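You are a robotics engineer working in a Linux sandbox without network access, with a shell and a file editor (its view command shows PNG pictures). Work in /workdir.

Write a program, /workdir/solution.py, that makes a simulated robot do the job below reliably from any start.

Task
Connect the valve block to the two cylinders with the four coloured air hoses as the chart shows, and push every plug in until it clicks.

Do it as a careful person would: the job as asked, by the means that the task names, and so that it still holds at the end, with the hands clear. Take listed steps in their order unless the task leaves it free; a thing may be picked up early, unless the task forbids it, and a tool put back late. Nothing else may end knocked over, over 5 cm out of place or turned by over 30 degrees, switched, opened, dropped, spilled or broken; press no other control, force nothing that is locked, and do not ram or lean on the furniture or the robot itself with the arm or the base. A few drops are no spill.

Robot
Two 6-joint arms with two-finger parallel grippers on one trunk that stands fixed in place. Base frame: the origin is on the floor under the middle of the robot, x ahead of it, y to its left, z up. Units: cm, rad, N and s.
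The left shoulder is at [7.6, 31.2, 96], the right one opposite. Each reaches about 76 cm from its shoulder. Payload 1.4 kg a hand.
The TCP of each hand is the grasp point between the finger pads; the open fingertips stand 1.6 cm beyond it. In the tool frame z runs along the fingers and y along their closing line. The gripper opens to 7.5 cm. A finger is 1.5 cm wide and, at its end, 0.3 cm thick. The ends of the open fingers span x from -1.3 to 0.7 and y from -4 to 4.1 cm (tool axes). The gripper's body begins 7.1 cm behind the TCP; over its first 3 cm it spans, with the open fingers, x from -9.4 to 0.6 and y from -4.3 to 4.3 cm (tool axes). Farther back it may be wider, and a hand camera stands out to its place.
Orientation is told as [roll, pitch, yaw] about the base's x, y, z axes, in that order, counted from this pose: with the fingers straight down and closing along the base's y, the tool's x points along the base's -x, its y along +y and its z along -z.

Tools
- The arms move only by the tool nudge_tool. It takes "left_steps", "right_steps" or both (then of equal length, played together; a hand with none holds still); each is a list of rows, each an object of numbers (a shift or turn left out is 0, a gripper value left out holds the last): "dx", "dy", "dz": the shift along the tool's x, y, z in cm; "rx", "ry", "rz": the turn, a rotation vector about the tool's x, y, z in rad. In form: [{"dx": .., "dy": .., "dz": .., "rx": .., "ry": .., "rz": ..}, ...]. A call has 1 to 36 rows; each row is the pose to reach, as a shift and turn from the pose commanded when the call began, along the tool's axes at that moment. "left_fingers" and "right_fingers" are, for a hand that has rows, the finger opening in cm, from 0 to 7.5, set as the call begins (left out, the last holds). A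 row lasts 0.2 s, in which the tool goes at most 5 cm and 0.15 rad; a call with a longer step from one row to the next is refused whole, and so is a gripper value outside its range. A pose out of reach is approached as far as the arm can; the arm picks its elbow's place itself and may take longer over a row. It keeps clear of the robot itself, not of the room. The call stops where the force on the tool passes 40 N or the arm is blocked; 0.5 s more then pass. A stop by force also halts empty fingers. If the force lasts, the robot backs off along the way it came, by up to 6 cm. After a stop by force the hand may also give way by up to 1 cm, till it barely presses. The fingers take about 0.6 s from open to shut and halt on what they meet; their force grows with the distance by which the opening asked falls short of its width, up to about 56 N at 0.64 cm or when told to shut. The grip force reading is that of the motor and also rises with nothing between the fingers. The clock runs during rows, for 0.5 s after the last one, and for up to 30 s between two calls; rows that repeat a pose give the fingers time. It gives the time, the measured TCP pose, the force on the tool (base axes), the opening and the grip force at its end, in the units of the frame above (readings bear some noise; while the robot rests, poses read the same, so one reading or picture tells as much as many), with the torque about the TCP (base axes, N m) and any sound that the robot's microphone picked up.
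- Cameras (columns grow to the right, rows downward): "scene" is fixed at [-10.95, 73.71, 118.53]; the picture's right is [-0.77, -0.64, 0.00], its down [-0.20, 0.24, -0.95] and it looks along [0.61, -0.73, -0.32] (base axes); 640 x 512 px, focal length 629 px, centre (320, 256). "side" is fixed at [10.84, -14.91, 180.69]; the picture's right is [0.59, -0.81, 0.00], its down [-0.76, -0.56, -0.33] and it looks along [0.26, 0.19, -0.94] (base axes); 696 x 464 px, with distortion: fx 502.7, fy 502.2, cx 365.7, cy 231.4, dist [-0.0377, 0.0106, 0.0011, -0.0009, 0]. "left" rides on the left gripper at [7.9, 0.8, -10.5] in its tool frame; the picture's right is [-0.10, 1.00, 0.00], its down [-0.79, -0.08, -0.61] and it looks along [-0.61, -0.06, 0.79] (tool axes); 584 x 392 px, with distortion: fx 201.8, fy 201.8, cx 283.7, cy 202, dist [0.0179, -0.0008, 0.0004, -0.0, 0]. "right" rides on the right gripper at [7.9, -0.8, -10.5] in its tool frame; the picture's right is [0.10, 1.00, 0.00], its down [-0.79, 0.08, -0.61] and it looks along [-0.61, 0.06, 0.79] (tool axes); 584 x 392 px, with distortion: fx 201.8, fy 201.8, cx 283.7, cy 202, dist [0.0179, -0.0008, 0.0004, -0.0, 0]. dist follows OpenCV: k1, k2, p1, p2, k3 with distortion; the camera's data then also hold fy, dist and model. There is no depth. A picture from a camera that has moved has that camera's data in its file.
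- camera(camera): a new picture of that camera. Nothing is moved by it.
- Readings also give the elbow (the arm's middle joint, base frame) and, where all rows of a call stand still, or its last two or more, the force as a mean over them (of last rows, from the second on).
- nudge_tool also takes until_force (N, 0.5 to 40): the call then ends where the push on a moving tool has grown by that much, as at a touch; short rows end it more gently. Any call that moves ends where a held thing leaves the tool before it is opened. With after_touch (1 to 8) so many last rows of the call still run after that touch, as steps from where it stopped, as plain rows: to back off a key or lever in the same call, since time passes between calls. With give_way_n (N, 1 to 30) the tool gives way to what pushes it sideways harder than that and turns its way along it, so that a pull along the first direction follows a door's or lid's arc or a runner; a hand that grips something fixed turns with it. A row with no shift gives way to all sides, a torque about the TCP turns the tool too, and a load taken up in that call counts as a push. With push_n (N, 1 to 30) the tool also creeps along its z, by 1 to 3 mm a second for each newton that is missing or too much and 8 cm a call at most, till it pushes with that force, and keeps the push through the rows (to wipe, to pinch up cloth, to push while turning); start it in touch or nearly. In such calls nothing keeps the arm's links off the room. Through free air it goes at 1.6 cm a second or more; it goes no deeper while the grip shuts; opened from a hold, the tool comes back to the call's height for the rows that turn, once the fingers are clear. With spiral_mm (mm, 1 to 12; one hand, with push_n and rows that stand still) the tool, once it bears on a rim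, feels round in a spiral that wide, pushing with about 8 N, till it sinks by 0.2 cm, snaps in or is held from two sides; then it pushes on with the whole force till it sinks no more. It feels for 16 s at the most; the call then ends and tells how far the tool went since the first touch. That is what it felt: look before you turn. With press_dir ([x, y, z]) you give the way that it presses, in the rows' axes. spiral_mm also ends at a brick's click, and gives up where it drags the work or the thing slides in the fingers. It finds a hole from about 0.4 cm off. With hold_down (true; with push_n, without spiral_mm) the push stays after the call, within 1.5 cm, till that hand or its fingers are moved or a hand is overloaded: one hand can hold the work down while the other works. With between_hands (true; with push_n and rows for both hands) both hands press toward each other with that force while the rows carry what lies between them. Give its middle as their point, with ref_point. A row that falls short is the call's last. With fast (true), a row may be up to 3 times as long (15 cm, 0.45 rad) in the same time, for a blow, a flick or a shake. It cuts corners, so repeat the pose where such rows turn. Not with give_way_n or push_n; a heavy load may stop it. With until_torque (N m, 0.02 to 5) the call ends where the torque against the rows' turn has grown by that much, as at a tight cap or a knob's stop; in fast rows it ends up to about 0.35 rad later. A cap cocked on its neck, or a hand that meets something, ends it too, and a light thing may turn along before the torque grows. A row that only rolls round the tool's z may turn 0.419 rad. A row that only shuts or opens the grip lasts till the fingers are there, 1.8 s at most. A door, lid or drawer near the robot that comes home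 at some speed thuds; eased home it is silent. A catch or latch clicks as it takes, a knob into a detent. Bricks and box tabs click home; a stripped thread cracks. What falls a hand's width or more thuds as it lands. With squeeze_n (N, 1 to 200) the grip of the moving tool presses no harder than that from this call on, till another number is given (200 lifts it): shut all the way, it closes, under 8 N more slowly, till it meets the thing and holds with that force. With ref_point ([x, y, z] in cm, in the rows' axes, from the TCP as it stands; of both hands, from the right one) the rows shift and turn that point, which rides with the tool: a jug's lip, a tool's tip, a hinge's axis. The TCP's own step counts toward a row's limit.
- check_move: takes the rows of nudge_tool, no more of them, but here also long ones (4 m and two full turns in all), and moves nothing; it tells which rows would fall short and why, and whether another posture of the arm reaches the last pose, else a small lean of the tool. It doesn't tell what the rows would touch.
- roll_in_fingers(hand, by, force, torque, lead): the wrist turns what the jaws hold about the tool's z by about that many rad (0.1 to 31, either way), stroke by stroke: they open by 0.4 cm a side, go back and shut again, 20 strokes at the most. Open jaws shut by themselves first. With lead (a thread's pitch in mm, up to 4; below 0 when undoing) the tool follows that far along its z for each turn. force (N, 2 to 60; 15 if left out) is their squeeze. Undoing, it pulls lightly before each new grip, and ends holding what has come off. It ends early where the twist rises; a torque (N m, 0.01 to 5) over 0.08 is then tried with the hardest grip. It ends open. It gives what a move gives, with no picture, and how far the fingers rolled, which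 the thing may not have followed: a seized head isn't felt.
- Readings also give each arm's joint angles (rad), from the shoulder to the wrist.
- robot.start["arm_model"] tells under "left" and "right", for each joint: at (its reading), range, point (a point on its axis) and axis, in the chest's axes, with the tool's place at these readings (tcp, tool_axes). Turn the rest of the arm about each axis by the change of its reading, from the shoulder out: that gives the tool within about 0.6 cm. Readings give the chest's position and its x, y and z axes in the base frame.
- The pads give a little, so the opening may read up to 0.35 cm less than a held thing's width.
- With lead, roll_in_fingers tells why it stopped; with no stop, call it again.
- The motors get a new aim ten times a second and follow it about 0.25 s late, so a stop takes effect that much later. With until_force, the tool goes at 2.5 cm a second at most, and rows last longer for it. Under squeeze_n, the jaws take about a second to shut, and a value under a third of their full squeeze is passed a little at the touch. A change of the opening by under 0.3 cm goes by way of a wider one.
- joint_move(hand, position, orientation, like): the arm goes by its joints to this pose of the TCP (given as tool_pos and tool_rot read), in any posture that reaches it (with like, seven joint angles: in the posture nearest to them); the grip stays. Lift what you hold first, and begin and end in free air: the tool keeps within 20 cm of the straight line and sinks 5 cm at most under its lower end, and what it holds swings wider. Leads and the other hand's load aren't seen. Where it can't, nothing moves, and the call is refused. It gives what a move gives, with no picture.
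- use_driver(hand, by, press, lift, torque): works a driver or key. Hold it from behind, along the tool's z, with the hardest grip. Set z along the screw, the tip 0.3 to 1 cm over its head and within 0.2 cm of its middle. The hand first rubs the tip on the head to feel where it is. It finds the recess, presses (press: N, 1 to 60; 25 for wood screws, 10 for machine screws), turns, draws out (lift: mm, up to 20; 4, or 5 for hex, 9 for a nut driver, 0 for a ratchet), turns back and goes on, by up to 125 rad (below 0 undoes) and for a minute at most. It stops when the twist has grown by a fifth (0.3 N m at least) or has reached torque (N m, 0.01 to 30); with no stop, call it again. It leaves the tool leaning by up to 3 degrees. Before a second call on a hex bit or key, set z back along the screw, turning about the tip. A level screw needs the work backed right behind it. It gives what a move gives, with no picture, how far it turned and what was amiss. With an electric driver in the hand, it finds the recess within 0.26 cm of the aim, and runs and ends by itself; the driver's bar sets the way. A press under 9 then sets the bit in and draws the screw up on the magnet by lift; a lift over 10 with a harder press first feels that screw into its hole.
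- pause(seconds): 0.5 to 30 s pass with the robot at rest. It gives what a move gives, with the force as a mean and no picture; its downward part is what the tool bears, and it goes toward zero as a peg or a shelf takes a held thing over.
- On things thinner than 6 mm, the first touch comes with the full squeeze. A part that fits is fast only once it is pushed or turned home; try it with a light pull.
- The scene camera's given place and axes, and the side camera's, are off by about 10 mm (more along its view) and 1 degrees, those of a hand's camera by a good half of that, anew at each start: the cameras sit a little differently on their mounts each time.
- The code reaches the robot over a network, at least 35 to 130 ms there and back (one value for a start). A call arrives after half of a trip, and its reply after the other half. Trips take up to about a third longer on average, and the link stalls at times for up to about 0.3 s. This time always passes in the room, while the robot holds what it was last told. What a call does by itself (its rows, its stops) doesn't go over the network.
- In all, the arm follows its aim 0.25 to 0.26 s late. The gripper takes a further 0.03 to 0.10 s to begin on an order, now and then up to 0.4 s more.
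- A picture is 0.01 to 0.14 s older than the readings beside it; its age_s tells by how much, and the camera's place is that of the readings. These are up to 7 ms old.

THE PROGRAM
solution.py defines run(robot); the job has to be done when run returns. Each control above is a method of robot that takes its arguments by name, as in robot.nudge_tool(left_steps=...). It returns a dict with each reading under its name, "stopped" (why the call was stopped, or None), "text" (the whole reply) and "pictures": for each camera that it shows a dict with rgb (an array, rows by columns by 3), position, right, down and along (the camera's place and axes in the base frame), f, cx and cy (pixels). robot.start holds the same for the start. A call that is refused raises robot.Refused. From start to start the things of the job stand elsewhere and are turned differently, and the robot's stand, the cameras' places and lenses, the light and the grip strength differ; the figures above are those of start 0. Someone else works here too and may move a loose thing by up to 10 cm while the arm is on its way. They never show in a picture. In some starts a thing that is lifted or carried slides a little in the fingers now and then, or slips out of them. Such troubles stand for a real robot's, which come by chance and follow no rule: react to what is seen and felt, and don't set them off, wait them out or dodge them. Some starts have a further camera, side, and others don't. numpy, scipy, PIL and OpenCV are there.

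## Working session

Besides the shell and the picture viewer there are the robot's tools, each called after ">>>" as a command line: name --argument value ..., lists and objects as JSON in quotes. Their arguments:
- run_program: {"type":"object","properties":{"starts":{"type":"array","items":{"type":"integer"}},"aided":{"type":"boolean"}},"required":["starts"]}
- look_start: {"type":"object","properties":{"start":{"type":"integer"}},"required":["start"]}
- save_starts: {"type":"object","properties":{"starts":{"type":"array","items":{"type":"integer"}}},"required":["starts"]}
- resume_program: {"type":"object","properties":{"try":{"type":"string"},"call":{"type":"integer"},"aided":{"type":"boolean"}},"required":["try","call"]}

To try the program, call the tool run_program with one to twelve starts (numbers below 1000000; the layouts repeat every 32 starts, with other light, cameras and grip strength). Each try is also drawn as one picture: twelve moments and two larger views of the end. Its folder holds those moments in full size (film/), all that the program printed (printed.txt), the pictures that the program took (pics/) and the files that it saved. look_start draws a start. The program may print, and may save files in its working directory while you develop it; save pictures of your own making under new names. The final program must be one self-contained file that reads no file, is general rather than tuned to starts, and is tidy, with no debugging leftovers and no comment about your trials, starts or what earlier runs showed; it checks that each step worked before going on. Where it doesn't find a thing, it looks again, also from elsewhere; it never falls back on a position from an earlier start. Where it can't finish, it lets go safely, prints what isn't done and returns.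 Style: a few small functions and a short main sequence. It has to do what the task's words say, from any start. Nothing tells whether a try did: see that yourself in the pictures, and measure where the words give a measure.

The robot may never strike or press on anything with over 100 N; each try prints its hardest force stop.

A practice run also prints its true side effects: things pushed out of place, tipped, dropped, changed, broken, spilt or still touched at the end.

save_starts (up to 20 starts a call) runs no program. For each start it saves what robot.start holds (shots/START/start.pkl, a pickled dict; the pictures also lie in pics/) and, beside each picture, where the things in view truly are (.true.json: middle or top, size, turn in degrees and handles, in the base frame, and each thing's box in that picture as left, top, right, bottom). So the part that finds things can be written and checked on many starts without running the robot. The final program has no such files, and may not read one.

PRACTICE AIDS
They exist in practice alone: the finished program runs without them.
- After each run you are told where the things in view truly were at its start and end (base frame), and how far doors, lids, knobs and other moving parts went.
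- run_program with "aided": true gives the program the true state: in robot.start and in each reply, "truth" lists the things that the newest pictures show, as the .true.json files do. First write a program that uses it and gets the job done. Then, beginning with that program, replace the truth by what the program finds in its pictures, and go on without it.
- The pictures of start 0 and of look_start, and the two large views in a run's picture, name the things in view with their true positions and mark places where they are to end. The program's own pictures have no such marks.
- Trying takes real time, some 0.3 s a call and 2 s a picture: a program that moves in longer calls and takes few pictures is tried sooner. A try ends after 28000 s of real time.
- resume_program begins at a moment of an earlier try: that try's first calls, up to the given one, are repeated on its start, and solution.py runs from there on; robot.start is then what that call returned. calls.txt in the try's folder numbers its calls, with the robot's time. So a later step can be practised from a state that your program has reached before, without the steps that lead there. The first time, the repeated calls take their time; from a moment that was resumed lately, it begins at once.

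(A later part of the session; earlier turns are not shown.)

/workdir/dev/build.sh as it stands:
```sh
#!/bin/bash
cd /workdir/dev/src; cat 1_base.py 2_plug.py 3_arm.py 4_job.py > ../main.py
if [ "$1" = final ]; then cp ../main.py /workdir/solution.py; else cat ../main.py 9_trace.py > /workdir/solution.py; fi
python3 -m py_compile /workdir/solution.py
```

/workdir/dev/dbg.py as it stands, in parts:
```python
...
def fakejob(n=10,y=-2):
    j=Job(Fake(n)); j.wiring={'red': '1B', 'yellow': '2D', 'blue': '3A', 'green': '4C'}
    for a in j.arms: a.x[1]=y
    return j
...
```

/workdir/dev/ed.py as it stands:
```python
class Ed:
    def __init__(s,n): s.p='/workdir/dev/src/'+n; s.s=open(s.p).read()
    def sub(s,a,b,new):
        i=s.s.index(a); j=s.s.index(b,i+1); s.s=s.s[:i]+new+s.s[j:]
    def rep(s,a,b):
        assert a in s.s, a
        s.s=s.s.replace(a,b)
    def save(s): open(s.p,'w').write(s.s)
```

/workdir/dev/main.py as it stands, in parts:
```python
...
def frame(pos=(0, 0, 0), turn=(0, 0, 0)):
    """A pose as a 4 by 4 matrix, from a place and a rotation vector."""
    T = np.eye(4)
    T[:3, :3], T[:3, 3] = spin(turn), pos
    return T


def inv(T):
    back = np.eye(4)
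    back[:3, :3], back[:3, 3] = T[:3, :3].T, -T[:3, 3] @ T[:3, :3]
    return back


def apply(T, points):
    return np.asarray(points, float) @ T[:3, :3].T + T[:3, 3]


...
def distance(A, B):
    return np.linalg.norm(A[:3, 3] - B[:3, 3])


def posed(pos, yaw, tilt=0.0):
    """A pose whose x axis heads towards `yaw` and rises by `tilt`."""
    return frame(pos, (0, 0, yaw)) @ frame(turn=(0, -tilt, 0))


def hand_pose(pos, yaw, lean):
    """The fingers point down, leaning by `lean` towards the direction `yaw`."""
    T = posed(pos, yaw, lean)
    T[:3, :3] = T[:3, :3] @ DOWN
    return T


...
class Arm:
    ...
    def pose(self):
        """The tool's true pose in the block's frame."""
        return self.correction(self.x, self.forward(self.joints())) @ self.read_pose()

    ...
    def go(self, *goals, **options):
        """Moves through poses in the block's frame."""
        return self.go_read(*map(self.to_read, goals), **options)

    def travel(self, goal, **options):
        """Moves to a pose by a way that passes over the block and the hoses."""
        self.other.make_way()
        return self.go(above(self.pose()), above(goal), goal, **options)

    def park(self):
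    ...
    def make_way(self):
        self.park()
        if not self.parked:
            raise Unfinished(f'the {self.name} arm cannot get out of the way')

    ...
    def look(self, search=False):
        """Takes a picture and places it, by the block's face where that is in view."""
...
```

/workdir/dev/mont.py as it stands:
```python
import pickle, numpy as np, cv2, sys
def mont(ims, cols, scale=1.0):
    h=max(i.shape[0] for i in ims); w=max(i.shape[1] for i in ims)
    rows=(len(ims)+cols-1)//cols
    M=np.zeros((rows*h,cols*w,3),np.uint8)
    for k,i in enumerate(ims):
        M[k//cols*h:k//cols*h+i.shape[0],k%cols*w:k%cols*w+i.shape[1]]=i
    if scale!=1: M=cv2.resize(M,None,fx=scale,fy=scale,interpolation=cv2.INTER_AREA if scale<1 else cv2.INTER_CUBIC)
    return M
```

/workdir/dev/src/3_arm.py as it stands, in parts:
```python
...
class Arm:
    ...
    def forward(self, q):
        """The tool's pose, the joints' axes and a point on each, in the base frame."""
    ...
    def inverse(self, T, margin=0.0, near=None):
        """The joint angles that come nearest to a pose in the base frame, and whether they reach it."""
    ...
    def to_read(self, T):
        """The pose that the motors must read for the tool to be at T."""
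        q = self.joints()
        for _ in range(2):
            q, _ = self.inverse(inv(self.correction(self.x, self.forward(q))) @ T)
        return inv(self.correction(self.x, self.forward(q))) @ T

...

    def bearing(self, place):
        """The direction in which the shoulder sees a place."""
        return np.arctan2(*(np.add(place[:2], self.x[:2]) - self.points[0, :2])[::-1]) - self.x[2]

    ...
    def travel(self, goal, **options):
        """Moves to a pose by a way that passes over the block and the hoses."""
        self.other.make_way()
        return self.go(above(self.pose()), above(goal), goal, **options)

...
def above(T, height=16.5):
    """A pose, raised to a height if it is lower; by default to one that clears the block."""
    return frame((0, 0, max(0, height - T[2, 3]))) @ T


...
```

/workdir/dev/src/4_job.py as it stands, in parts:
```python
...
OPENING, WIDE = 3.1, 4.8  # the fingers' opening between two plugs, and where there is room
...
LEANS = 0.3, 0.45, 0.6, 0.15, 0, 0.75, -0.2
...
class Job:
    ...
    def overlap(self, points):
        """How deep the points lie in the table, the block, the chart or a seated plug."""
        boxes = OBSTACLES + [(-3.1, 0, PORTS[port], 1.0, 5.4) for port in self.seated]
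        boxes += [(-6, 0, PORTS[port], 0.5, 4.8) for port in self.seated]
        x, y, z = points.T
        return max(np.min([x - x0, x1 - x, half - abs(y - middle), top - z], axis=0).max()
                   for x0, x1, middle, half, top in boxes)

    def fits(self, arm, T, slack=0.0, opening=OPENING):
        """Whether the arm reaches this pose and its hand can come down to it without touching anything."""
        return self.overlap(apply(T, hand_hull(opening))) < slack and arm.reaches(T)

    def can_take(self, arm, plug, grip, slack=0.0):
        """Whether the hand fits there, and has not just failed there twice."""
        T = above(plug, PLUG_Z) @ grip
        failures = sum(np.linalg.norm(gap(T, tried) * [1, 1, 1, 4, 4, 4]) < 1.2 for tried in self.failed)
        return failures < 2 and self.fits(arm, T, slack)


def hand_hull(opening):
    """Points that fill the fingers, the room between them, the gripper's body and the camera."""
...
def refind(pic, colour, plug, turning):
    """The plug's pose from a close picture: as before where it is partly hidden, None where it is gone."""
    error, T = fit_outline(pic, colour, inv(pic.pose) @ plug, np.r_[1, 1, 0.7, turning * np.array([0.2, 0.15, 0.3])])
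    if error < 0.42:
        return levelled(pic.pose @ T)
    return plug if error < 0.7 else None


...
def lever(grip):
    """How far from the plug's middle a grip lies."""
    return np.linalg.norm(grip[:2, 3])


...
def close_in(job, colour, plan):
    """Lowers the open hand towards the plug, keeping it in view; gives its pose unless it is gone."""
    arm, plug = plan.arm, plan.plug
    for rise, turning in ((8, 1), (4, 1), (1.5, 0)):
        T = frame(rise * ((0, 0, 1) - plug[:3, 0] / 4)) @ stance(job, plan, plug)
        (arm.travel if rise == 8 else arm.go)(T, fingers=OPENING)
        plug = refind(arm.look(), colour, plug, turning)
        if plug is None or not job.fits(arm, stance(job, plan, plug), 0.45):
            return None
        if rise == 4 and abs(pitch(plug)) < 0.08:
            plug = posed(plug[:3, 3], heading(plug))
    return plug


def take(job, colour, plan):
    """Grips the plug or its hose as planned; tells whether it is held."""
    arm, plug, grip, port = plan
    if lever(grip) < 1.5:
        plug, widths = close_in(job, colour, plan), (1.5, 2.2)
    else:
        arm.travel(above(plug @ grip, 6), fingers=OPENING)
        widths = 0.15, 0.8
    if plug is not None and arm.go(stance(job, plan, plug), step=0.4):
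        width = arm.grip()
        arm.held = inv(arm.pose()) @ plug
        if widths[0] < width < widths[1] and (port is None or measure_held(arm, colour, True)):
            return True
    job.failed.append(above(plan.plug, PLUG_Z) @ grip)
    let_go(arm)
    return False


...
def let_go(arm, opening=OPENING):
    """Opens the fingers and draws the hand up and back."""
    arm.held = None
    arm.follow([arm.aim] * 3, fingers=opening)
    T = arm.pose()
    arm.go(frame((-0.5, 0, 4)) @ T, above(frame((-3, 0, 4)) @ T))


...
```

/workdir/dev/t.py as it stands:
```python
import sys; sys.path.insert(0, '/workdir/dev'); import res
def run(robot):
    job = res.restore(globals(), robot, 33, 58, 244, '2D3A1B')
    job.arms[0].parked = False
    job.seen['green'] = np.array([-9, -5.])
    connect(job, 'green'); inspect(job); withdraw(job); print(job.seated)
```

View /workdir/dev/out/a.png

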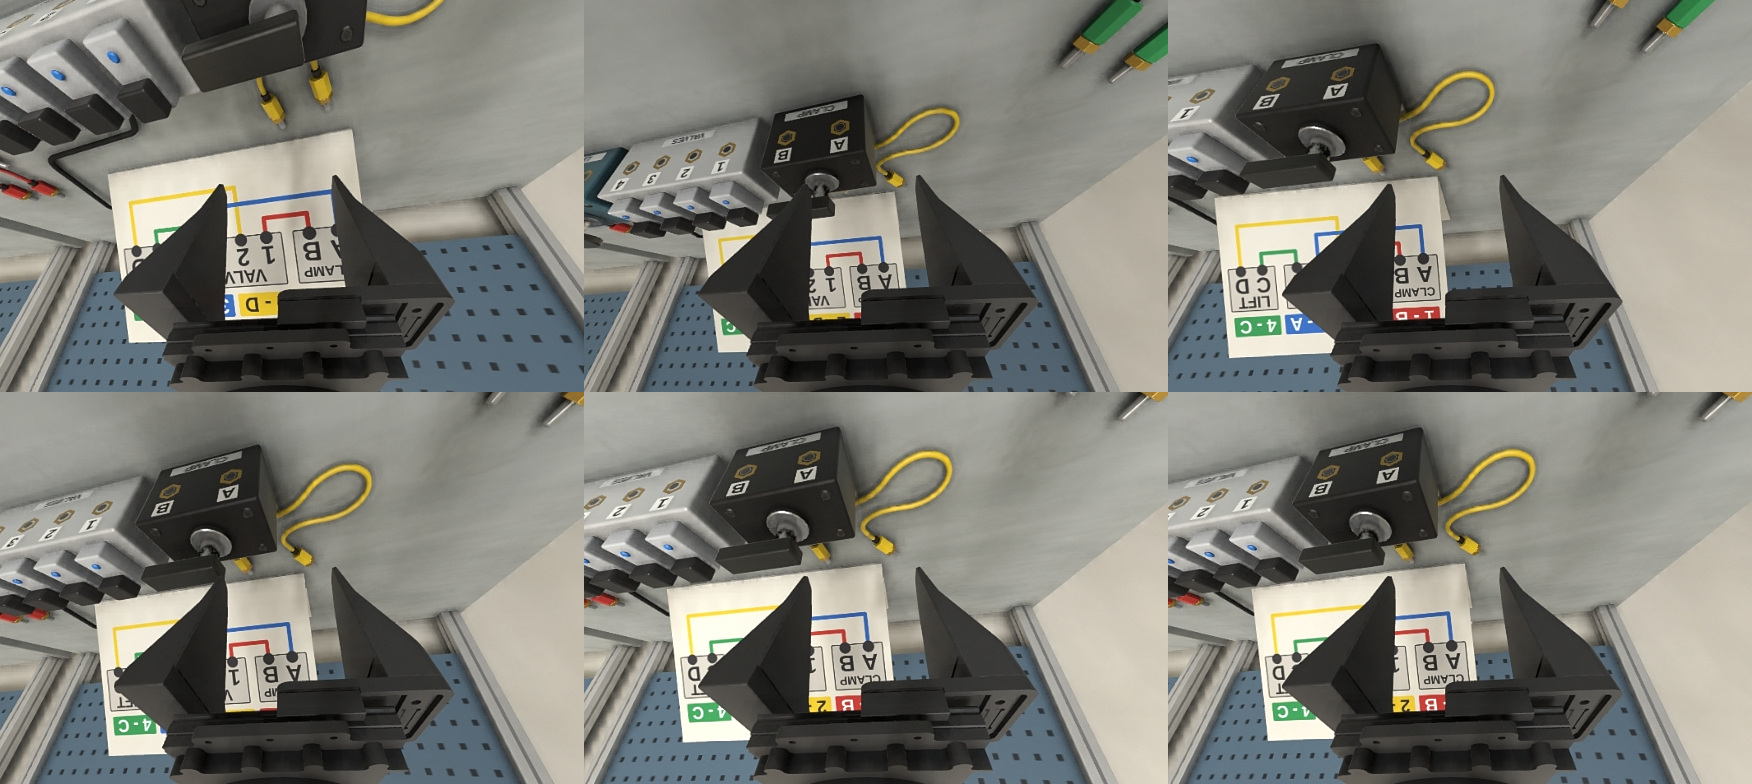

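View /workdir/runs/039_start151/film.png

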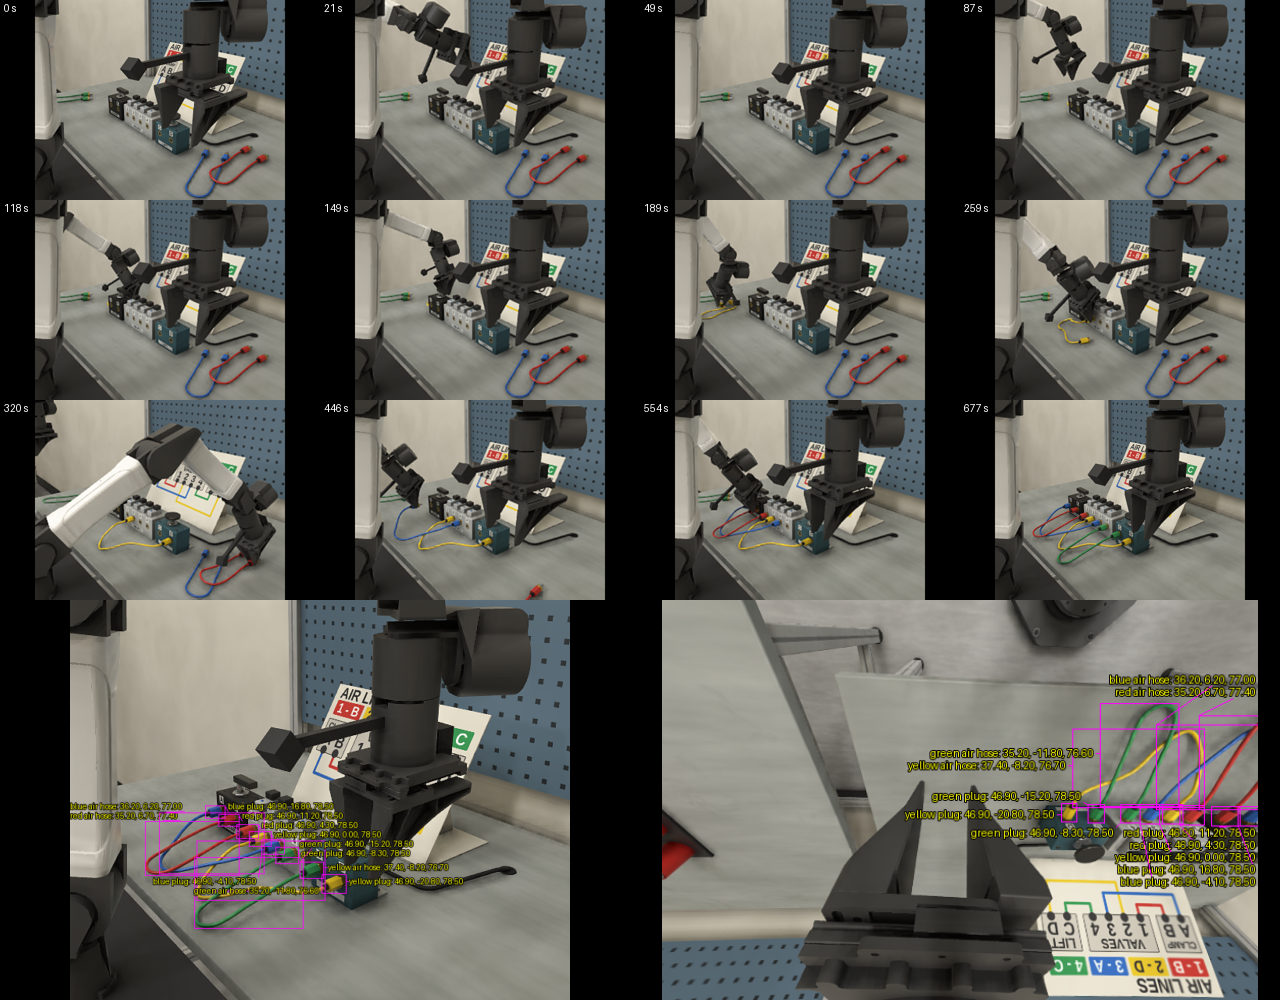

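```bash
cd /workdir; cat dev/res.sh; cat > solution.py <<'E'
import numpy as np
def run(robot):
    print(robot.start['text'])
    for c in ('scene','left','right','side'):
        try: robot.camera(camera=c)
        except Exception as e: print(c,e)
E
```

```text
#!/bin/bash
cd /workdir/dev; ./build.sh; cat main.py t.py src/9_trace.py > /workdir/solution.py
```

>>> resume_program --try "039_start151" --call 61

```text
start 151: the program ran to its end; ended at 93 s after 4 calls; force stops 1, the hardest at 40 N; side effects: none; picture: runs/040_start151/film.png
truly, at the start (base frame, cm): red air hose middle [55.3, -39.1, 74.8]; red plug middle [67.4, -35.8, 74.9], turned 21.0 degrees; red plug middle [66.9, -41.9, 74.9], turned 17.0 degrees; yellow air hose middle [55.0, 19.4, 74.9]; yellow plug middle [60.9, 16.7, 74.9], turned -168.0 degrees; yellow plug middle [62.1, 10.7, 74.9], turned 9.0 degrees; blue air hose middle [46.4, -36.6, 74.4]; blue plug middle [55.9, -28.8, 74.9], turned 23.0 degrees; blue plug middle [58.4, -34.4, 74.9], turned 26.0 degrees; green air hose middle [37.9, 46.8, 74.4]; green plug middle [49.9, 44.2, 74.9], turned -27.0 degrees; green plug middle [47.1, 38.7, 74.9], turned -25.0 degrees
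truly, at the end (base frame, cm): red air hose middle [55.3, -39.1, 74.8]; red plug middle [67.4, -35.8, 74.9], turned 21.0 degrees; red plug middle [66.9, -41.9, 74.9], turned 17.0 degrees; yellow air hose middle [56.0, 21.2, 74.9]; yellow plug middle [63.8, 21.2, 74.9], turned -24.0 degrees; yellow plug middle [62.6, 11.7, 74.9], turned -31.0 degrees; blue air hose middle [46.4, -36.6, 74.4]; blue plug middle [55.9, -28.8, 74.9], turned 23.0 degrees; blue plug middle [58.4, -34.4, 74.9], turned 26.0 degrees; green air hose middle [37.9, 46.8, 74.4]; green plug middle [49.9, 44.2, 74.9], turned -27.0 degrees; green plug middle [47.1, 38.7, 74.9], turned -25.0 degrees; air line chart middle [77.0, -0.8, 87.3], turned -91.0 degrees
time: 92.7
left_tool_pos: [55.15, 20.45, 83.32]
left_tool_rot: [-0.108, -0.195, -1.122]
left_force: [-0.2, -0.2, -0.5]
left_ft_torque: [-0.04, 0.0, 0.02]
left_grip_width: 3.12
left_grasp_force: 0.1
left_joint angles: [0.188, 1.236, 0.0, 0.45, 1.426, 1.349, -0.941]
left_elbow: [32.82, 24.99, 104.62]
right_tool_pos: [28.24, -46.07, 99.21]
right_tool_rot: [-0.003, 0.0, -0.002]
right_force: [-0.2, -0.4, 0.7]
right_ft_torque: [0.03, 0.0, -0.01]
right_grip_width: 7.5
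right_grasp_force: 0.0
right_joint angles: [-0.541, 0.148, 0.0, 1.62, 1.374, 1.574, -0.539]
right_elbow: [11.1, -32.78, 122.04]
left joints allow a turn about the tool's z of: [1.047, 0.0]
chest position: [-0.02, 0.01, 96.0]
chest axes: [[1.0, 0.0, 0.0], [0.0, 1.0, 0.0], [0.0, 0.0, 1.0]]
stops so far: 1, the hardest at 40 N
stopped in row 14 (left hand): the force on the tool passed its limit at 40 N (the readings are from after the stop); the commanded pose is now the measured one
```

```bash
cd /workdir; dev/build.sh; ls runs/040_start151/pics | tail; cd dev; python3 - <<'E'
import cv2,glob
from mont import mont
f=sorted(glob.glob('/workdir/runs/040_start151/pics/*.png'))[-4:]
print(f)
cv2.imwrite('out/a.png',mont([cv2.imread(x) for x in f],2,1.3))
E
```

```text
078_scene.json
078_scene.png
079_left.json
079_left.png
080_right.json
080_right.png
081_side.json
081_side.png
['/workdir/runs/040_start151/pics/078_scene.png', '/workdir/runs/040_start151/pics/079_left.png', '/workdir/runs/040_start151/pics/080_right.png', '/workdir/runs/040_start151/pics/081_side.png']
```

View /workdir/dev/out/a.png

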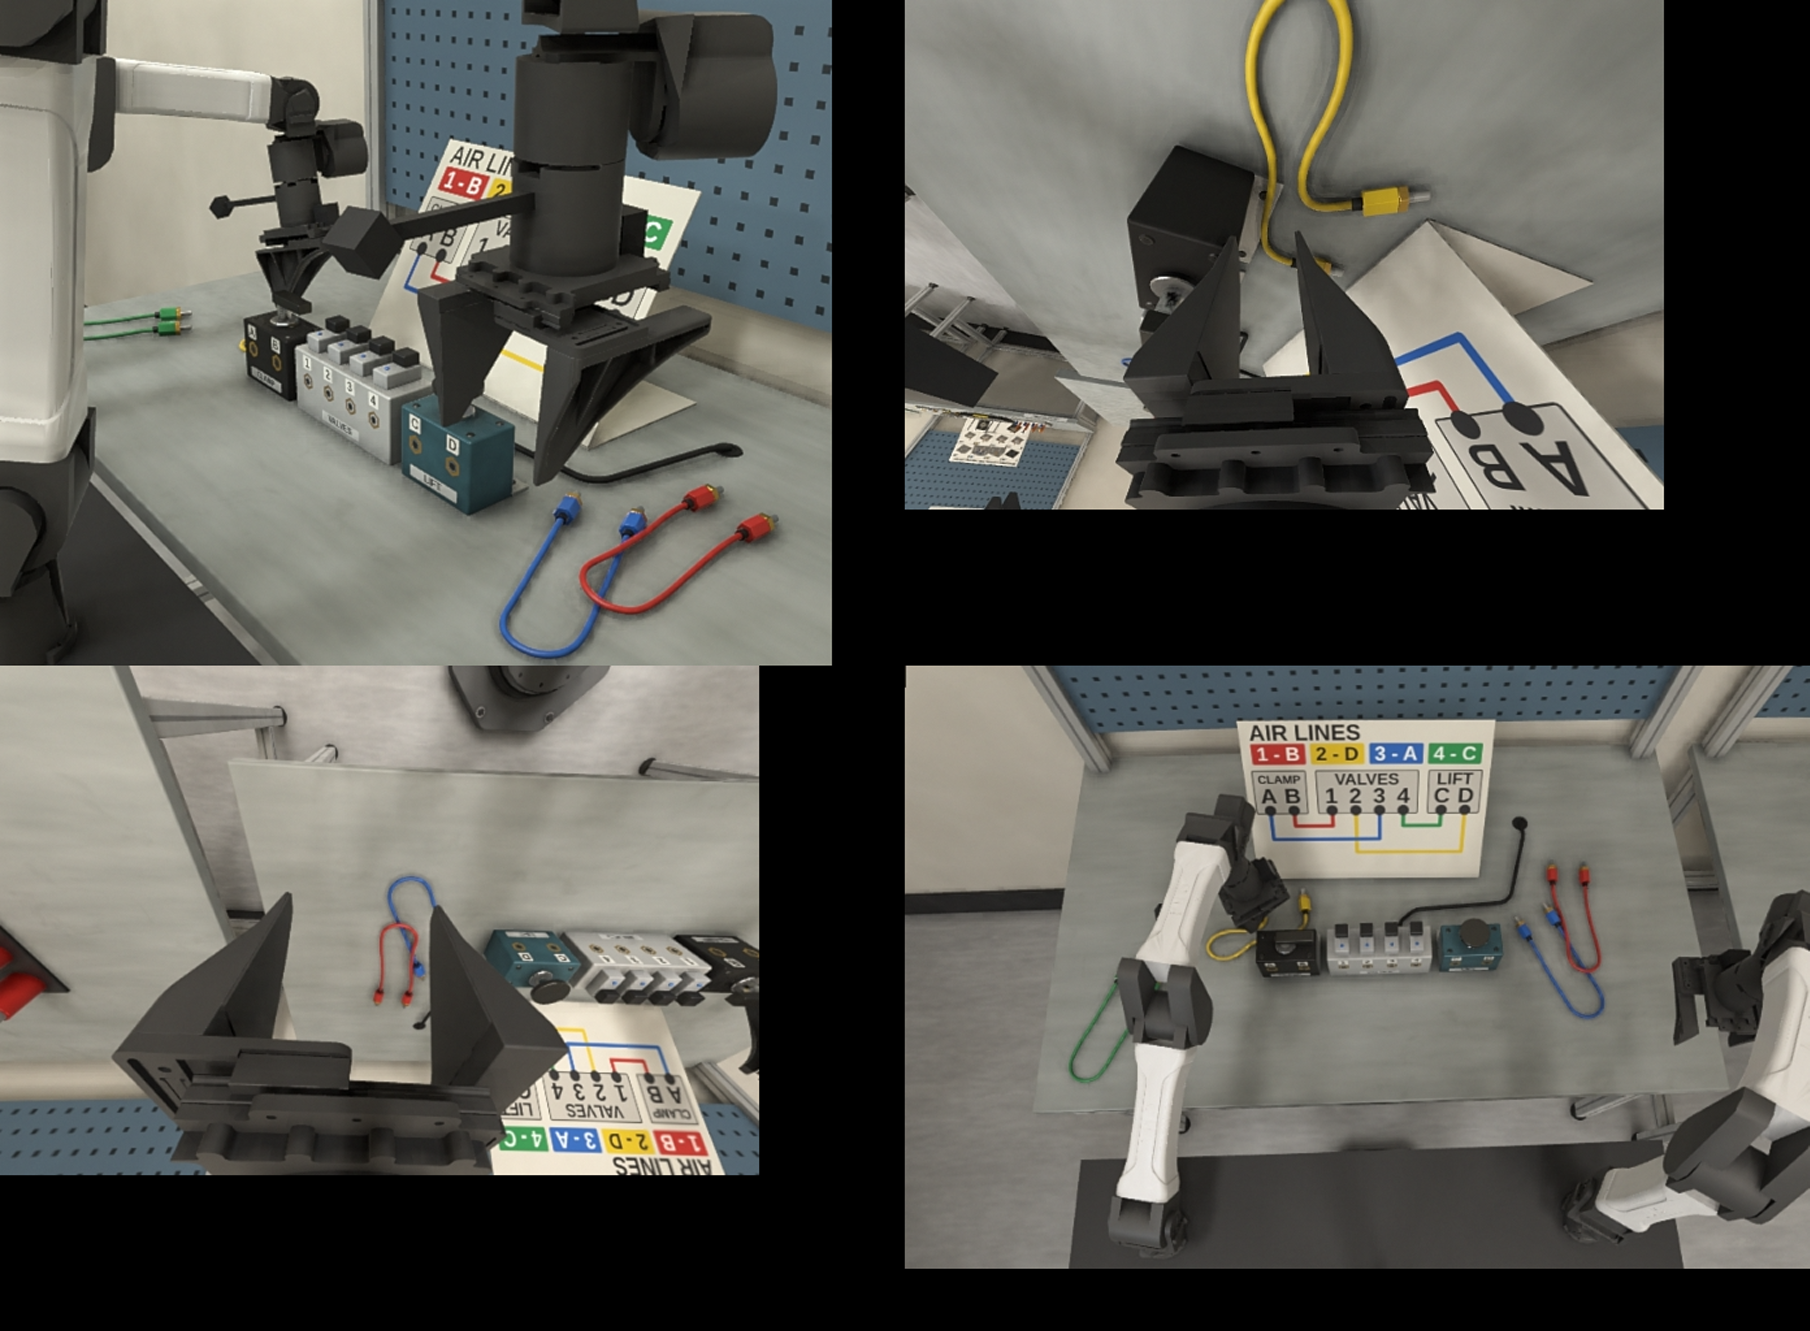

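```bash
cd /workdir/dev; cat > t0.py <<'E'
from ed import Ed
e=Ed('3_arm.py')
e.rep('''    def bearing(self, place):''','''    def nearest(self, T):
        """The pose next to T that the arm can take."""
        read = self.to_read(T)
        return T @ inv(read) @ self.forward(self.inverse(read)[0])[0]

    def bearing(self, place):''')
e.save()
e=Ed('4_job.py')
e.rep('''        """Whether the arm reaches this pose and its hand can come down to it without touching anything."""''','''        """Whether the arm reaches this pose without its hand touching anything."""''')
e.rep('''        """Whether the hand fits there, and has not just failed there twice."""''','''        """Whether the hand fits there and on its way down, which the arm's reach may bend, and has not failed twice."""''')
e.rep('''        return failures < 2 and self.fits(arm, T, slack)''','''        way = (apply(arm.nearest(above(T, height)), hand_hull(OPENING)) for height in (5, 8, 11))
        return failures < 2 and self.fits(arm, T, slack) and all(self.overlap(hull) < slack for hull in way)''')
e.rep('''    else:
        arm.travel(above(plug @ grip, 6), fingers=OPENING)
        widths = 0.15, 0.8
''','''    else:
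        plug, widths = plug if arm.travel(above(plug @ grip, 6), fingers=OPENING) else None, (0.15, 0.8)
''')
e.save()
E
python3 t0.py; ./build.sh; grep -n "def show\|def fmt\|Plan" src/9_trace.py; cat > t0.py <<'E'
from dbg import *
j=fakejob(10,-2.42); a=j.arms[0]; a.x[0]=47.61
for (x,y,yaw,ah) in ((12.3,17.4,-66,5.4),(4.9,17.7,-114,7.1),(15,18.4,-36,4.2),(11.5,18.1,-72,5.4)):
  for lean in LEANS[:5]:
    plug=posed((x,y,0.9),np.radians(yaw)); g=hand_pose((-ah,0,0.5),0,lean); T=plug@g
    print(x,y,yaw,lean,j.fits(a,T),j.can_take(a,plug,g),[ (round(j.overlap(apply(a.nearest(above(T,h)),hand_hull(OPENING))),1), round(distance(a.nearest(above(T,h)),above(T,h)),1)) for h in (0,5,8,11,14,16.5)])
E
python3 t0.py
```

```text
15:    if isinstance(v, Plan): return f"Plan({v.arm.name} {brief(v.plug)} lean {np.arcsin(abs(v.grip[0,2])):.2f} turn {v.grip[1,1]<0} at {v.grip[0,3]:.1f},{v.grip[1,3]:.1f} {v.port})"
12.3 17.4 -66 0.3 True True [(np.float64(-0.2), np.float64(0.0)), (np.float64(-0.6), np.float64(0.0)), (np.float64(-1.1), np.float64(0.0)), (np.float64(-1.5), np.float64(0.0)), (np.float64(-1.7), np.float64(0.3)), (np.float64(-0.2), np.float64(9.4))]
12.3 17.4 -66 0.45 True True [(np.float64(-0.1), np.float64(0.0)), (np.float64(-0.5), np.float64(0.0)), (np.float64(-0.8), np.float64(0.0)), (np.float64(-1.4), np.float64(0.0)), (np.float64(-1.9), np.float64(0.0)), (np.float64(-2.2), np.float64(0.0))]
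12.3 17.4 -66 0.6 True True [(np.float64(-0.2), np.float64(0.0)), (np.float64(-0.8), np.float64(0.0)), (np.float64(-1.2), np.float64(0.0)), (np.float64(-1.7), np.float64(0.0)), (np.float64(-1.9), np.float64(0.0)), (np.float64(-2.1), np.float64(0.0))]
12.3 17.4 -66 0.15 False False [(np.float64(0.0), np.float64(0.0)), (np.float64(-0.6), np.float64(0.2)), (np.float64(1.9), np.float64(7.3)), (np.float64(2.9), np.float64(11.5)), (np.float64(2.8), np.float64(14.0)), (np.float64(2.6), np.float64(13.6))]
12.3 17.4 -66 0 False False [(np.float64(8.6), np.float64(15.8)), (np.float64(5.6), np.float64(15.4)), (np.float64(3.3), np.float64(14.5)), (np.float64(3.2), np.float64(14.0)), (np.float64(3.0), np.float64(13.6)), (np.float64(-2.0), np.float64(2.3))]
4.9 17.7 -114 0.3 False False [(np.float64(1.6), np.float64(0.0)), (np.float64(0.6), np.float64(0.0)), (np.float64(-0.8), np.float64(0.0)), (np.float64(-1.6), np.float64(0.0)), (np.float64(-2.2), np.float64(0.3)), (np.float64(-3.0), np.float64(0.7))]
4.9 17.7 -114 0.45 False False [(np.float64(0.5), np.float64(0.0)), (np.float64(-0.4), np.float64(0.0)), (np.float64(-1.2), np.float64(0.0)), (np.float64(-1.6), np.float64(0.3)), (np.float64(-2.3), np.float64(0.7)), (np.float64(-3.0), np.float64(1.1))]
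4.9 17.7 -114 0.6 False False [(np.float64(-0.2), np.float64(0.3)), (np.float64(-0.9), np.float64(0.3)), (np.float64(-1.1), np.float64(0.5)), (np.float64(-1.4), np.float64(0.8)), (np.float64(-2.4), np.float64(1.2)), (np.float64(-2.8), np.float64(1.5))]
4.9 17.7 -114 0.15 False False [(np.float64(2.3), np.float64(0.0)), (np.float64(1.4), np.float64(0.0)), (np.float64(-0.0), np.float64(0.0)), (np.float64(-1.3), np.float64(0.0)), (np.float64(-2.3), np.float64(0.0)), (np.float64(-2.9), np.float64(0.3))]
4.9 17.7 -114 0 False False [(np.float64(2.8), np.float64(0.0)), (np.float64(2.7), np.float64(0.0)), (np.float64(0.9), np.float64(0.0)), (np.float64(-0.9), np.float64(0.0)), (np.float64(-2.2), np.float64(0.0)), (np.float64(-3.0), np.float64(0.0))]
15 18.4 -36 0.3 False False [(np.float64(0.8), np.float64(0.0)), (np.float64(-0.2), np.float64(0.0)), (np.float64(-0.2), np.float64(0.0)), (np.float64(-0.4), np.float64(0.2)), (np.float64(1.2), np.float64(8.8)), (np.float64(1.5), np.float64(13.9))]
15 18.4 -36 0.45 False False [(np.float64(0.6), np.float64(0.0)), (np.float64(0.1), np.float64(0.0)), (np.float64(-0.4), np.float64(0.0)), (np.float64(-1.4), np.float64(0.0)), (np.float64(-1.4), np.float64(0.0)), (np.float64(-1.4), np.float64(0.0))]
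15 18.4 -36 0.6 False False [(np.float64(1.3), np.float64(0.0)), (np.float64(-0.4), np.float64(0.0)), (np.float64(-0.4), np.float64(0.0)), (np.float64(-1.0), np.float64(0.0)), (np.float64(-2.5), np.float64(0.0)), (np.float64(-2.7), np.float64(0.0))]
15 18.4 -36 0.15 False False [(np.float64(8.8), np.float64(15.5)), (np.float64(6.0), np.float64(16.6)), (np.float64(3.3), np.float64(16.0)), (np.float64(2.9), np.float64(15.5)), (np.float64(2.3), np.float64(15.0)), (np.float64(1.9), np.float64(14.7))]
15 18.4 -36 0 False False [(np.float64(6.7), np.float64(16.6)), (np.float64(3.3), np.float64(16.2)), (np.float64(3.3), np.float64(15.6)), (np.float64(2.9), np.float64(15.2)), (np.float64(2.7), np.float64(15.0)), (np.float64(2.1), np.float64(14.9))]
11.5 18.1 -72 0.3 False False [(np.float64(0.1), np.float64(0.0)), (np.float64(-0.2), np.float64(0.0)), (np.float64(-0.9), np.float64(0.0)), (np.float64(-1.6), np.float64(0.0)), (np.float64(-1.7), np.float64(0.2)), (np.float64(-0.8), np.float64(8.4))]
11.5 18.1 -72 0.45 True True [(np.float64(-0.2), np.float64(0.0)), (np.float64(-0.7), np.float64(0.0)), (np.float64(-0.9), np.float64(0.0)), (np.float64(-1.5), np.float64(0.0)), (np.float64(-1.9), np.float64(0.0)), (np.float64(-2.5), np.float64(0.0))]
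11.5 18.1 -72 0.6 True True [(np.float64(-0.2), np.float64(0.0)), (np.float64(-0.6), np.float64(0.0)), (np.float64(-1.1), np.float64(0.0)), (np.float64(-1.6), np.float64(0.0)), (np.float64(-1.9), np.float64(0.0)), (np.float64(-2.6), np.float64(0.0))]
11.5 18.1 -72 0.15 False False [(np.float64(-0.1), np.float64(0.0)), (np.float64(-0.2), np.float64(0.0)), (np.float64(-0.5), np.float64(0.3)), (np.float64(2.3), np.float64(8.4)), (np.float64(2.9), np.float64(12.6)), (np.float64(-2.5), np.float64(1.2))]
11.5 18.1 -72 0 False False [(np.float64(6.1), np.float64(10.4)), (np.float64(3.9), np.float64(12.3)), (np.float64(3.5), np.float64(14.3)), (np.float64(3.3), np.float64(13.8)), (np.float64(-1.5), np.float64(1.6)), (np.float64(-2.6), np.float64(1.9))]
```

```bash
cd /workdir/dev; cat > t0.py <<'E'
from ed import Ed
e=Ed('3_arm.py')
e.rep('''    def nearest(self, T):
        """The pose next to T that the arm can take."""
        read = self.to_read(T)
        return T @ inv(read) @ self.forward(self.inverse(read)[0])[0]

''','')
e.rep('''        """Moves to a pose by a way that passes over the block and the hoses."""
        self.other.make_way()
        return self.go(above(self.pose()), above(goal), goal, **options)
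''','''        """Passes over the block and the hoses to a pose; the arm trails its aim, so it halts before it comes down."""
        self.other.make_way()
        arrived = self.go(above(self.pose()), above(goal), **options)
        return arrived and (distance(above(goal), goal) < 0.1 or self.go(goal, step=1.5))
''')
e.save()
e=Ed('4_job.py')
e.rep('''        """Whether the hand fits there and on its way down, which the arm's reach may bend, and has not failed twice."""''','''        """Whether the hand fits there, and has not just failed there twice."""''')
e.rep('''        way = (apply(arm.nearest(above(T, height)), hand_hull(OPENING)) for height in (5, 8, 11))
        return failures < 2 and self.fits(arm, T, slack) and all(self.overlap(hull) < slack for hull in way)''','''        return failures < 2 and self.fits(arm, T, slack)''')
e.save()
E
python3 t0.py; ./build.sh; diff keep/v9.py main.py; cat t.py; cat src/9_trace.py
```

```text
673c673
<         """Moves to a pose by a way that passes over the block and the hoses."""
---
>         """Passes over the block and the hoses to a pose; the arm trails its aim, so it halts before it comes down."""
675c675,676
<         return self.go(above(self.pose()), above(goal), goal, **options)
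---
>         arrived = self.go(above(self.pose()), above(goal), **options)
>         return arrived and (distance(above(goal), goal) < 0.1 or self.go(goal, step=1.5))
817c818
<         """Whether the arm reaches this pose and its hand can come down to it without touching anything."""
---
>         """Whether the arm reaches this pose without its hand touching anything."""
1077,1078c1078
<         arm.travel(above(plug @ grip, 6), fingers=OPENING)
<         widths = 0.15, 0.8
---
>         plug, widths = plug if arm.travel(above(plug @ grip, 6), fingers=OPENING) else None, (0.15, 0.8)
import sys; sys.path.insert(0, '/workdir/dev'); import res
def run(robot):
    job = res.restore(globals(), robot, 33, 58, 244, '2D3A1B')
    job.arms[0].parked = False
    job.seen['green'] = np.array([-9, -5.])
    connect(job, 'green'); inspect(job); withdraw(job); print(job.seated)


# ---- development tracing ----
import pickle, sys, time
np.set_printoptions(precision=2, suppress=True, linewidth=200)
LOG = []
TRACE = open('trace.txt', 'w')
STACK = []
NOW = {}
def say(*a):
    print(f"{NOW.get('n',0):3d} {NOW.get('time',0):5.0f}", *a, file=TRACE, flush=True)
def brief(v):
    if isinstance(v, np.ndarray) and v.shape == (4, 4):
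        return f"<{v[0,3]:.1f} {v[1,3]:.1f} {v[2,3]:.2f} y{np.degrees(heading(v)):.0f} p{np.degrees(np.arcsin(v[2,0])):.0f}>"
    if isinstance(v, Plan): return f"Plan({v.arm.name} {brief(v.plug)} lean {np.arcsin(abs(v.grip[0,2])):.2f} turn {v.grip[1,1]<0} at {v.grip[0,3]:.1f},{v.grip[1,3]:.1f} {v.port})"
    if isinstance(v, (list, tuple)): return '[' + ' '.join(brief(x) for x in v[:4]) + ']'
    if isinstance(v, Arm): return v.name
    if isinstance(v, Picture): return f'pic{v.k}/{v.marks}'
    if isinstance(v, Job): return ''
    if isinstance(v, (float, np.floating)): return f'{v:.2f}'
    return str(v)
def traced(name, extra=None):
    f = globals()[name]
    def g(*a, **k):
        STACK.append(name)
        try: r = f(*a, **k)
        except Mishap:
            if len(STACK) == 2: say('MISHAP in', name)
            raise
        finally: STACK.pop()
        say(' ' * len(STACK) + name, *[brief(x) for x in a], '->', brief(r), extra(a, r) if extra else '')
        return r
    globals()[name] = g
def true_plugs(colour):
    return ' TRUE ' + ' '.join(f"({t['centre'][0]},{t['centre'][1]},{t['centre'][2]} t{t.get('tilt')})" for t in NOW.get('truth', []) if t['name'] == colour + ' plug') if 'truth' in NOW else ''
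for n_ in ('locate', 'plan_step', 'take', 'carry', 'swing', 'bring_to_port', 'crowding', 'lay_down', 'plug_in', 'study', 'draw_out', 'connect', 'let_go', 'rest_place', 'read_chart', 'depth_seen', 'refind', 'free_plugs', 'inspect', 'set_aside'):
    if n_ in globals(): traced(n_)
traced('calibrate', lambda a, r: f'{a[0].x[:4]} {np.degrees(a[0].x[6:11])} {a[0].x[14:17]}')
traced('measure_held', lambda a, r: f"held {(hand_pose((0,0,0),0,0.65) @ a[0].held)[:3,3]} pitch {np.degrees(np.arcsin((hand_pose((0,0,0),0,0.65) @ a[0].held)[2,0])):.1f} w {a[0].get('grip_width')}")
traced('tip_in_port', lambda a, r: '')
_push = push
def push(arm, *strokes):
    before = apply(arm.pose() @ arm.held, (PLUG_TIP, 0, 0)) - apply(strokes[0][0], (PLUG_TIP, 0, 0)) * [0, 1, 0] - (0, 0, PORT_Z)
    r = _push(arm, *strokes); say('  push from', before, 'F', max(f[0] for _, f in strokes), '->', arm.clicked, arm.get('force')); return r
_wr = Arm.within_reach
def wr_(self, poses):
    path = _wr(self, poses)
    dev = max((min((np.linalg.norm(gap(T, P) * [1, 1, 1, 20, 20, 20]), k) for P in path) for k, T in enumerate(poses)))
    if dev[0] > 2: say('   ~~ bent', STACK[-1:], self.name, f'{dev[0]:.1f} row {dev[1]}/{len(poses)}', np.round(poses[dev[1]][:3, 3], 0), 'end', np.round(gap(poses[-1], path[-1]), 2))
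    return path
Arm.within_reach = wr_
_go = Arm.go
def go_(self, *goals, **k):
    r = _go(self, *goals, **k)
    if STACK[-1:] == ['swing'] and SNAP and 30 < goals[-1][2, 3] < 45:
        self.robot.camera(camera='scene'); T = self.pose()
        say('   snap', np.round(T[:3, 3] + (self.x[0], self.x[1], 74), 1), f'yaw {np.degrees(np.arctan2(T[1,2],T[0,2])):.0f}', true_plugs(NOW['colour']))
    return r
Arm.go = go_
SNAP = False
_take = take
def take(job, colour, plan):
    NOW['colour'] = colour; return _take(job, colour, plan)
_look = Arm.look
def look_(self, **k):
    pic = _look(self, **k); pic.k = len(LOG)
    LOG.append(dict(raw=NOW['raw'], pose=pic.pose, tool=pic.tool, marks=pic.marks, arm=self.name, n=NOW['n'], stack=list(STACK), held=None if self.held is None else self.held.copy(), truth=NOW.get('truth'), width=float(self.get('grip_width')), x=self.x.copy()))
    return pic
Arm.look = look_
class Spy:
    def __init__(s, r): s.r = r; s.start = r.start; s.Refused = r.Refused
    def __getattr__(s, name):
        f = getattr(s.r, name)
        def g(**a):
            r = f(**a); NOW['n'] = NOW.get('n', 0) + 1
            if 'time' in r: NOW['time'] = r['time']
            if 'truth' in r: NOW['truth'] = r['truth']
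            if name == 'camera':
                raw = dict(r['pictures'][a['camera']]); NOW['raw'] = raw
            if r.get('stopped') or r.get('heard'): say('   !!', STACK[-1:], r.get('stopped'), r.get('heard'))
            if 'out of reach' in r.get('text', ''): say('   !! SHORT', STACK[-1:], [l[:6] + l[56:] for l in r['text'].splitlines() if 'out of reach' in l][0][:150])
            return r
        return g
_run = run
def run(robot):
    t = time.time()
    try: _run(Spy(robot))
    finally:
        for e in LOG: e['raw']['rgb'] = cv2.imencode('.png', e['raw']['rgb'])[1] if False else None
        pickle.dump(LOG, open('log.pkl', 'wb')); print('real', round(time.time() - t), 'cpu', round(time.process_time()))
```

```bash
cd /workdir/dev; cat > t0.py <<'E'
from ed import Ed
e=Ed('4_job.py')
e.rep('''    if lever(grip) < 1.5:
        plug, widths = close_in(job, colour, plan), (1.5, 2.2)
    else:
        plug, widths = plug if arm.travel(above(plug @ grip, 6), fingers=OPENING) else None, (0.15, 0.8)
''','''    widths = (1.5, 2.2) if lever(grip) < 1.5 else (0.15, 0.8)
    if lever(grip) < 1.5:
        plug = close_in(job, colour, plan)
    elif not arm.travel(above(plug @ grip, 6), fingers=OPENING):
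        plug = None
''')
e.rep('''gives its pose unless it is gone."""
    arm, plug = plan.arm, plan.plug''','''gives its pose unless it is gone or barred."""
    arm, plug = plan.arm, plan.plug''')
e.rep('''        (arm.travel if rise == 8 else arm.go)(T, fingers=OPENING)
        plug = refind(arm.look(), colour, plug, turning)
''','''        arrived = (arm.travel if rise == 8 else arm.go)(T, fingers=OPENING)
        plug = refind(arm.look(), colour, plug, turning) if arrived else None
''')
e.rep('''    """Opens the fingers and draws the hand up and back."""''','''    """Opens the fingers and draws the hand up; in front of the block it also draws it back."""''')
e.rep('''    arm.go(frame((-0.5, 0, 4)) @ T, above(frame((-3, 0, 4)) @ T))
''','''    back = 3 if T[0, 3] < 0 else 0
    arm.go(frame((-back / 6, 0, 4)) @ T, above(frame((-back, 0, 4)) @ T))
''')
e.save()
E
python3 t0.py; ./build.sh; diff keep/v9.py main.py; awk 'length>120' main.py
```

```text
673c673
<         """Moves to a pose by a way that passes over the block and the hoses."""
---
>         """Passes over the block and the hoses to a pose; the arm trails its aim, so it halts before it comes down."""
675c675,676
<         return self.go(above(self.pose()), above(goal), goal, **options)
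---
>         arrived = self.go(above(self.pose()), above(goal), **options)
>         return arrived and (distance(above(goal), goal) < 0.1 or self.go(goal, step=1.5))
817c818
<         """Whether the arm reaches this pose and its hand can come down to it without touching anything."""
---
>         """Whether the arm reaches this pose without its hand touching anything."""
1058c1059
<     """Lowers the open hand towards the plug, keeping it in view; gives its pose unless it is gone."""
---
>     """Lowers the open hand towards the plug, keeping it in view; gives its pose unless it is gone or barred."""
1062,1063c1063,1064
<         (arm.travel if rise == 8 else arm.go)(T, fingers=OPENING)
<         plug = refind(arm.look(), colour, plug, turning)
---
>         arrived = (arm.travel if rise == 8 else arm.go)(T, fingers=OPENING)
>         plug = refind(arm.look(), colour, plug, turning) if arrived else None
1073a1075
>     widths = (1.5, 2.2) if lever(grip) < 1.5 else (0.15, 0.8)
1075,1078c1077,1079
<         plug, widths = close_in(job, colour, plan), (1.5, 2.2)
<     else:
<         arm.travel(above(plug @ grip, 6), fingers=OPENING)
<         widths = 0.15, 0.8
---
>         plug = close_in(job, colour, plan)
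>     elif not arm.travel(above(plug @ grip, 6), fingers=OPENING):
>         plug = None
1118c1119
<     """Opens the fingers and draws the hand up and back."""
---
>     """Opens the fingers and draws the hand up; in front of the block it also draws it back."""
1122c1123,1124
<     arm.go(frame((-0.5, 0, 4)) @ T, above(frame((-3, 0, 4)) @ T))
---
>     back = 3 if T[0, 3] < 0 else 0
>     arm.go(frame((-back / 6, 0, 4)) @ T, above(frame((-back, 0, 4)) @ T))
```

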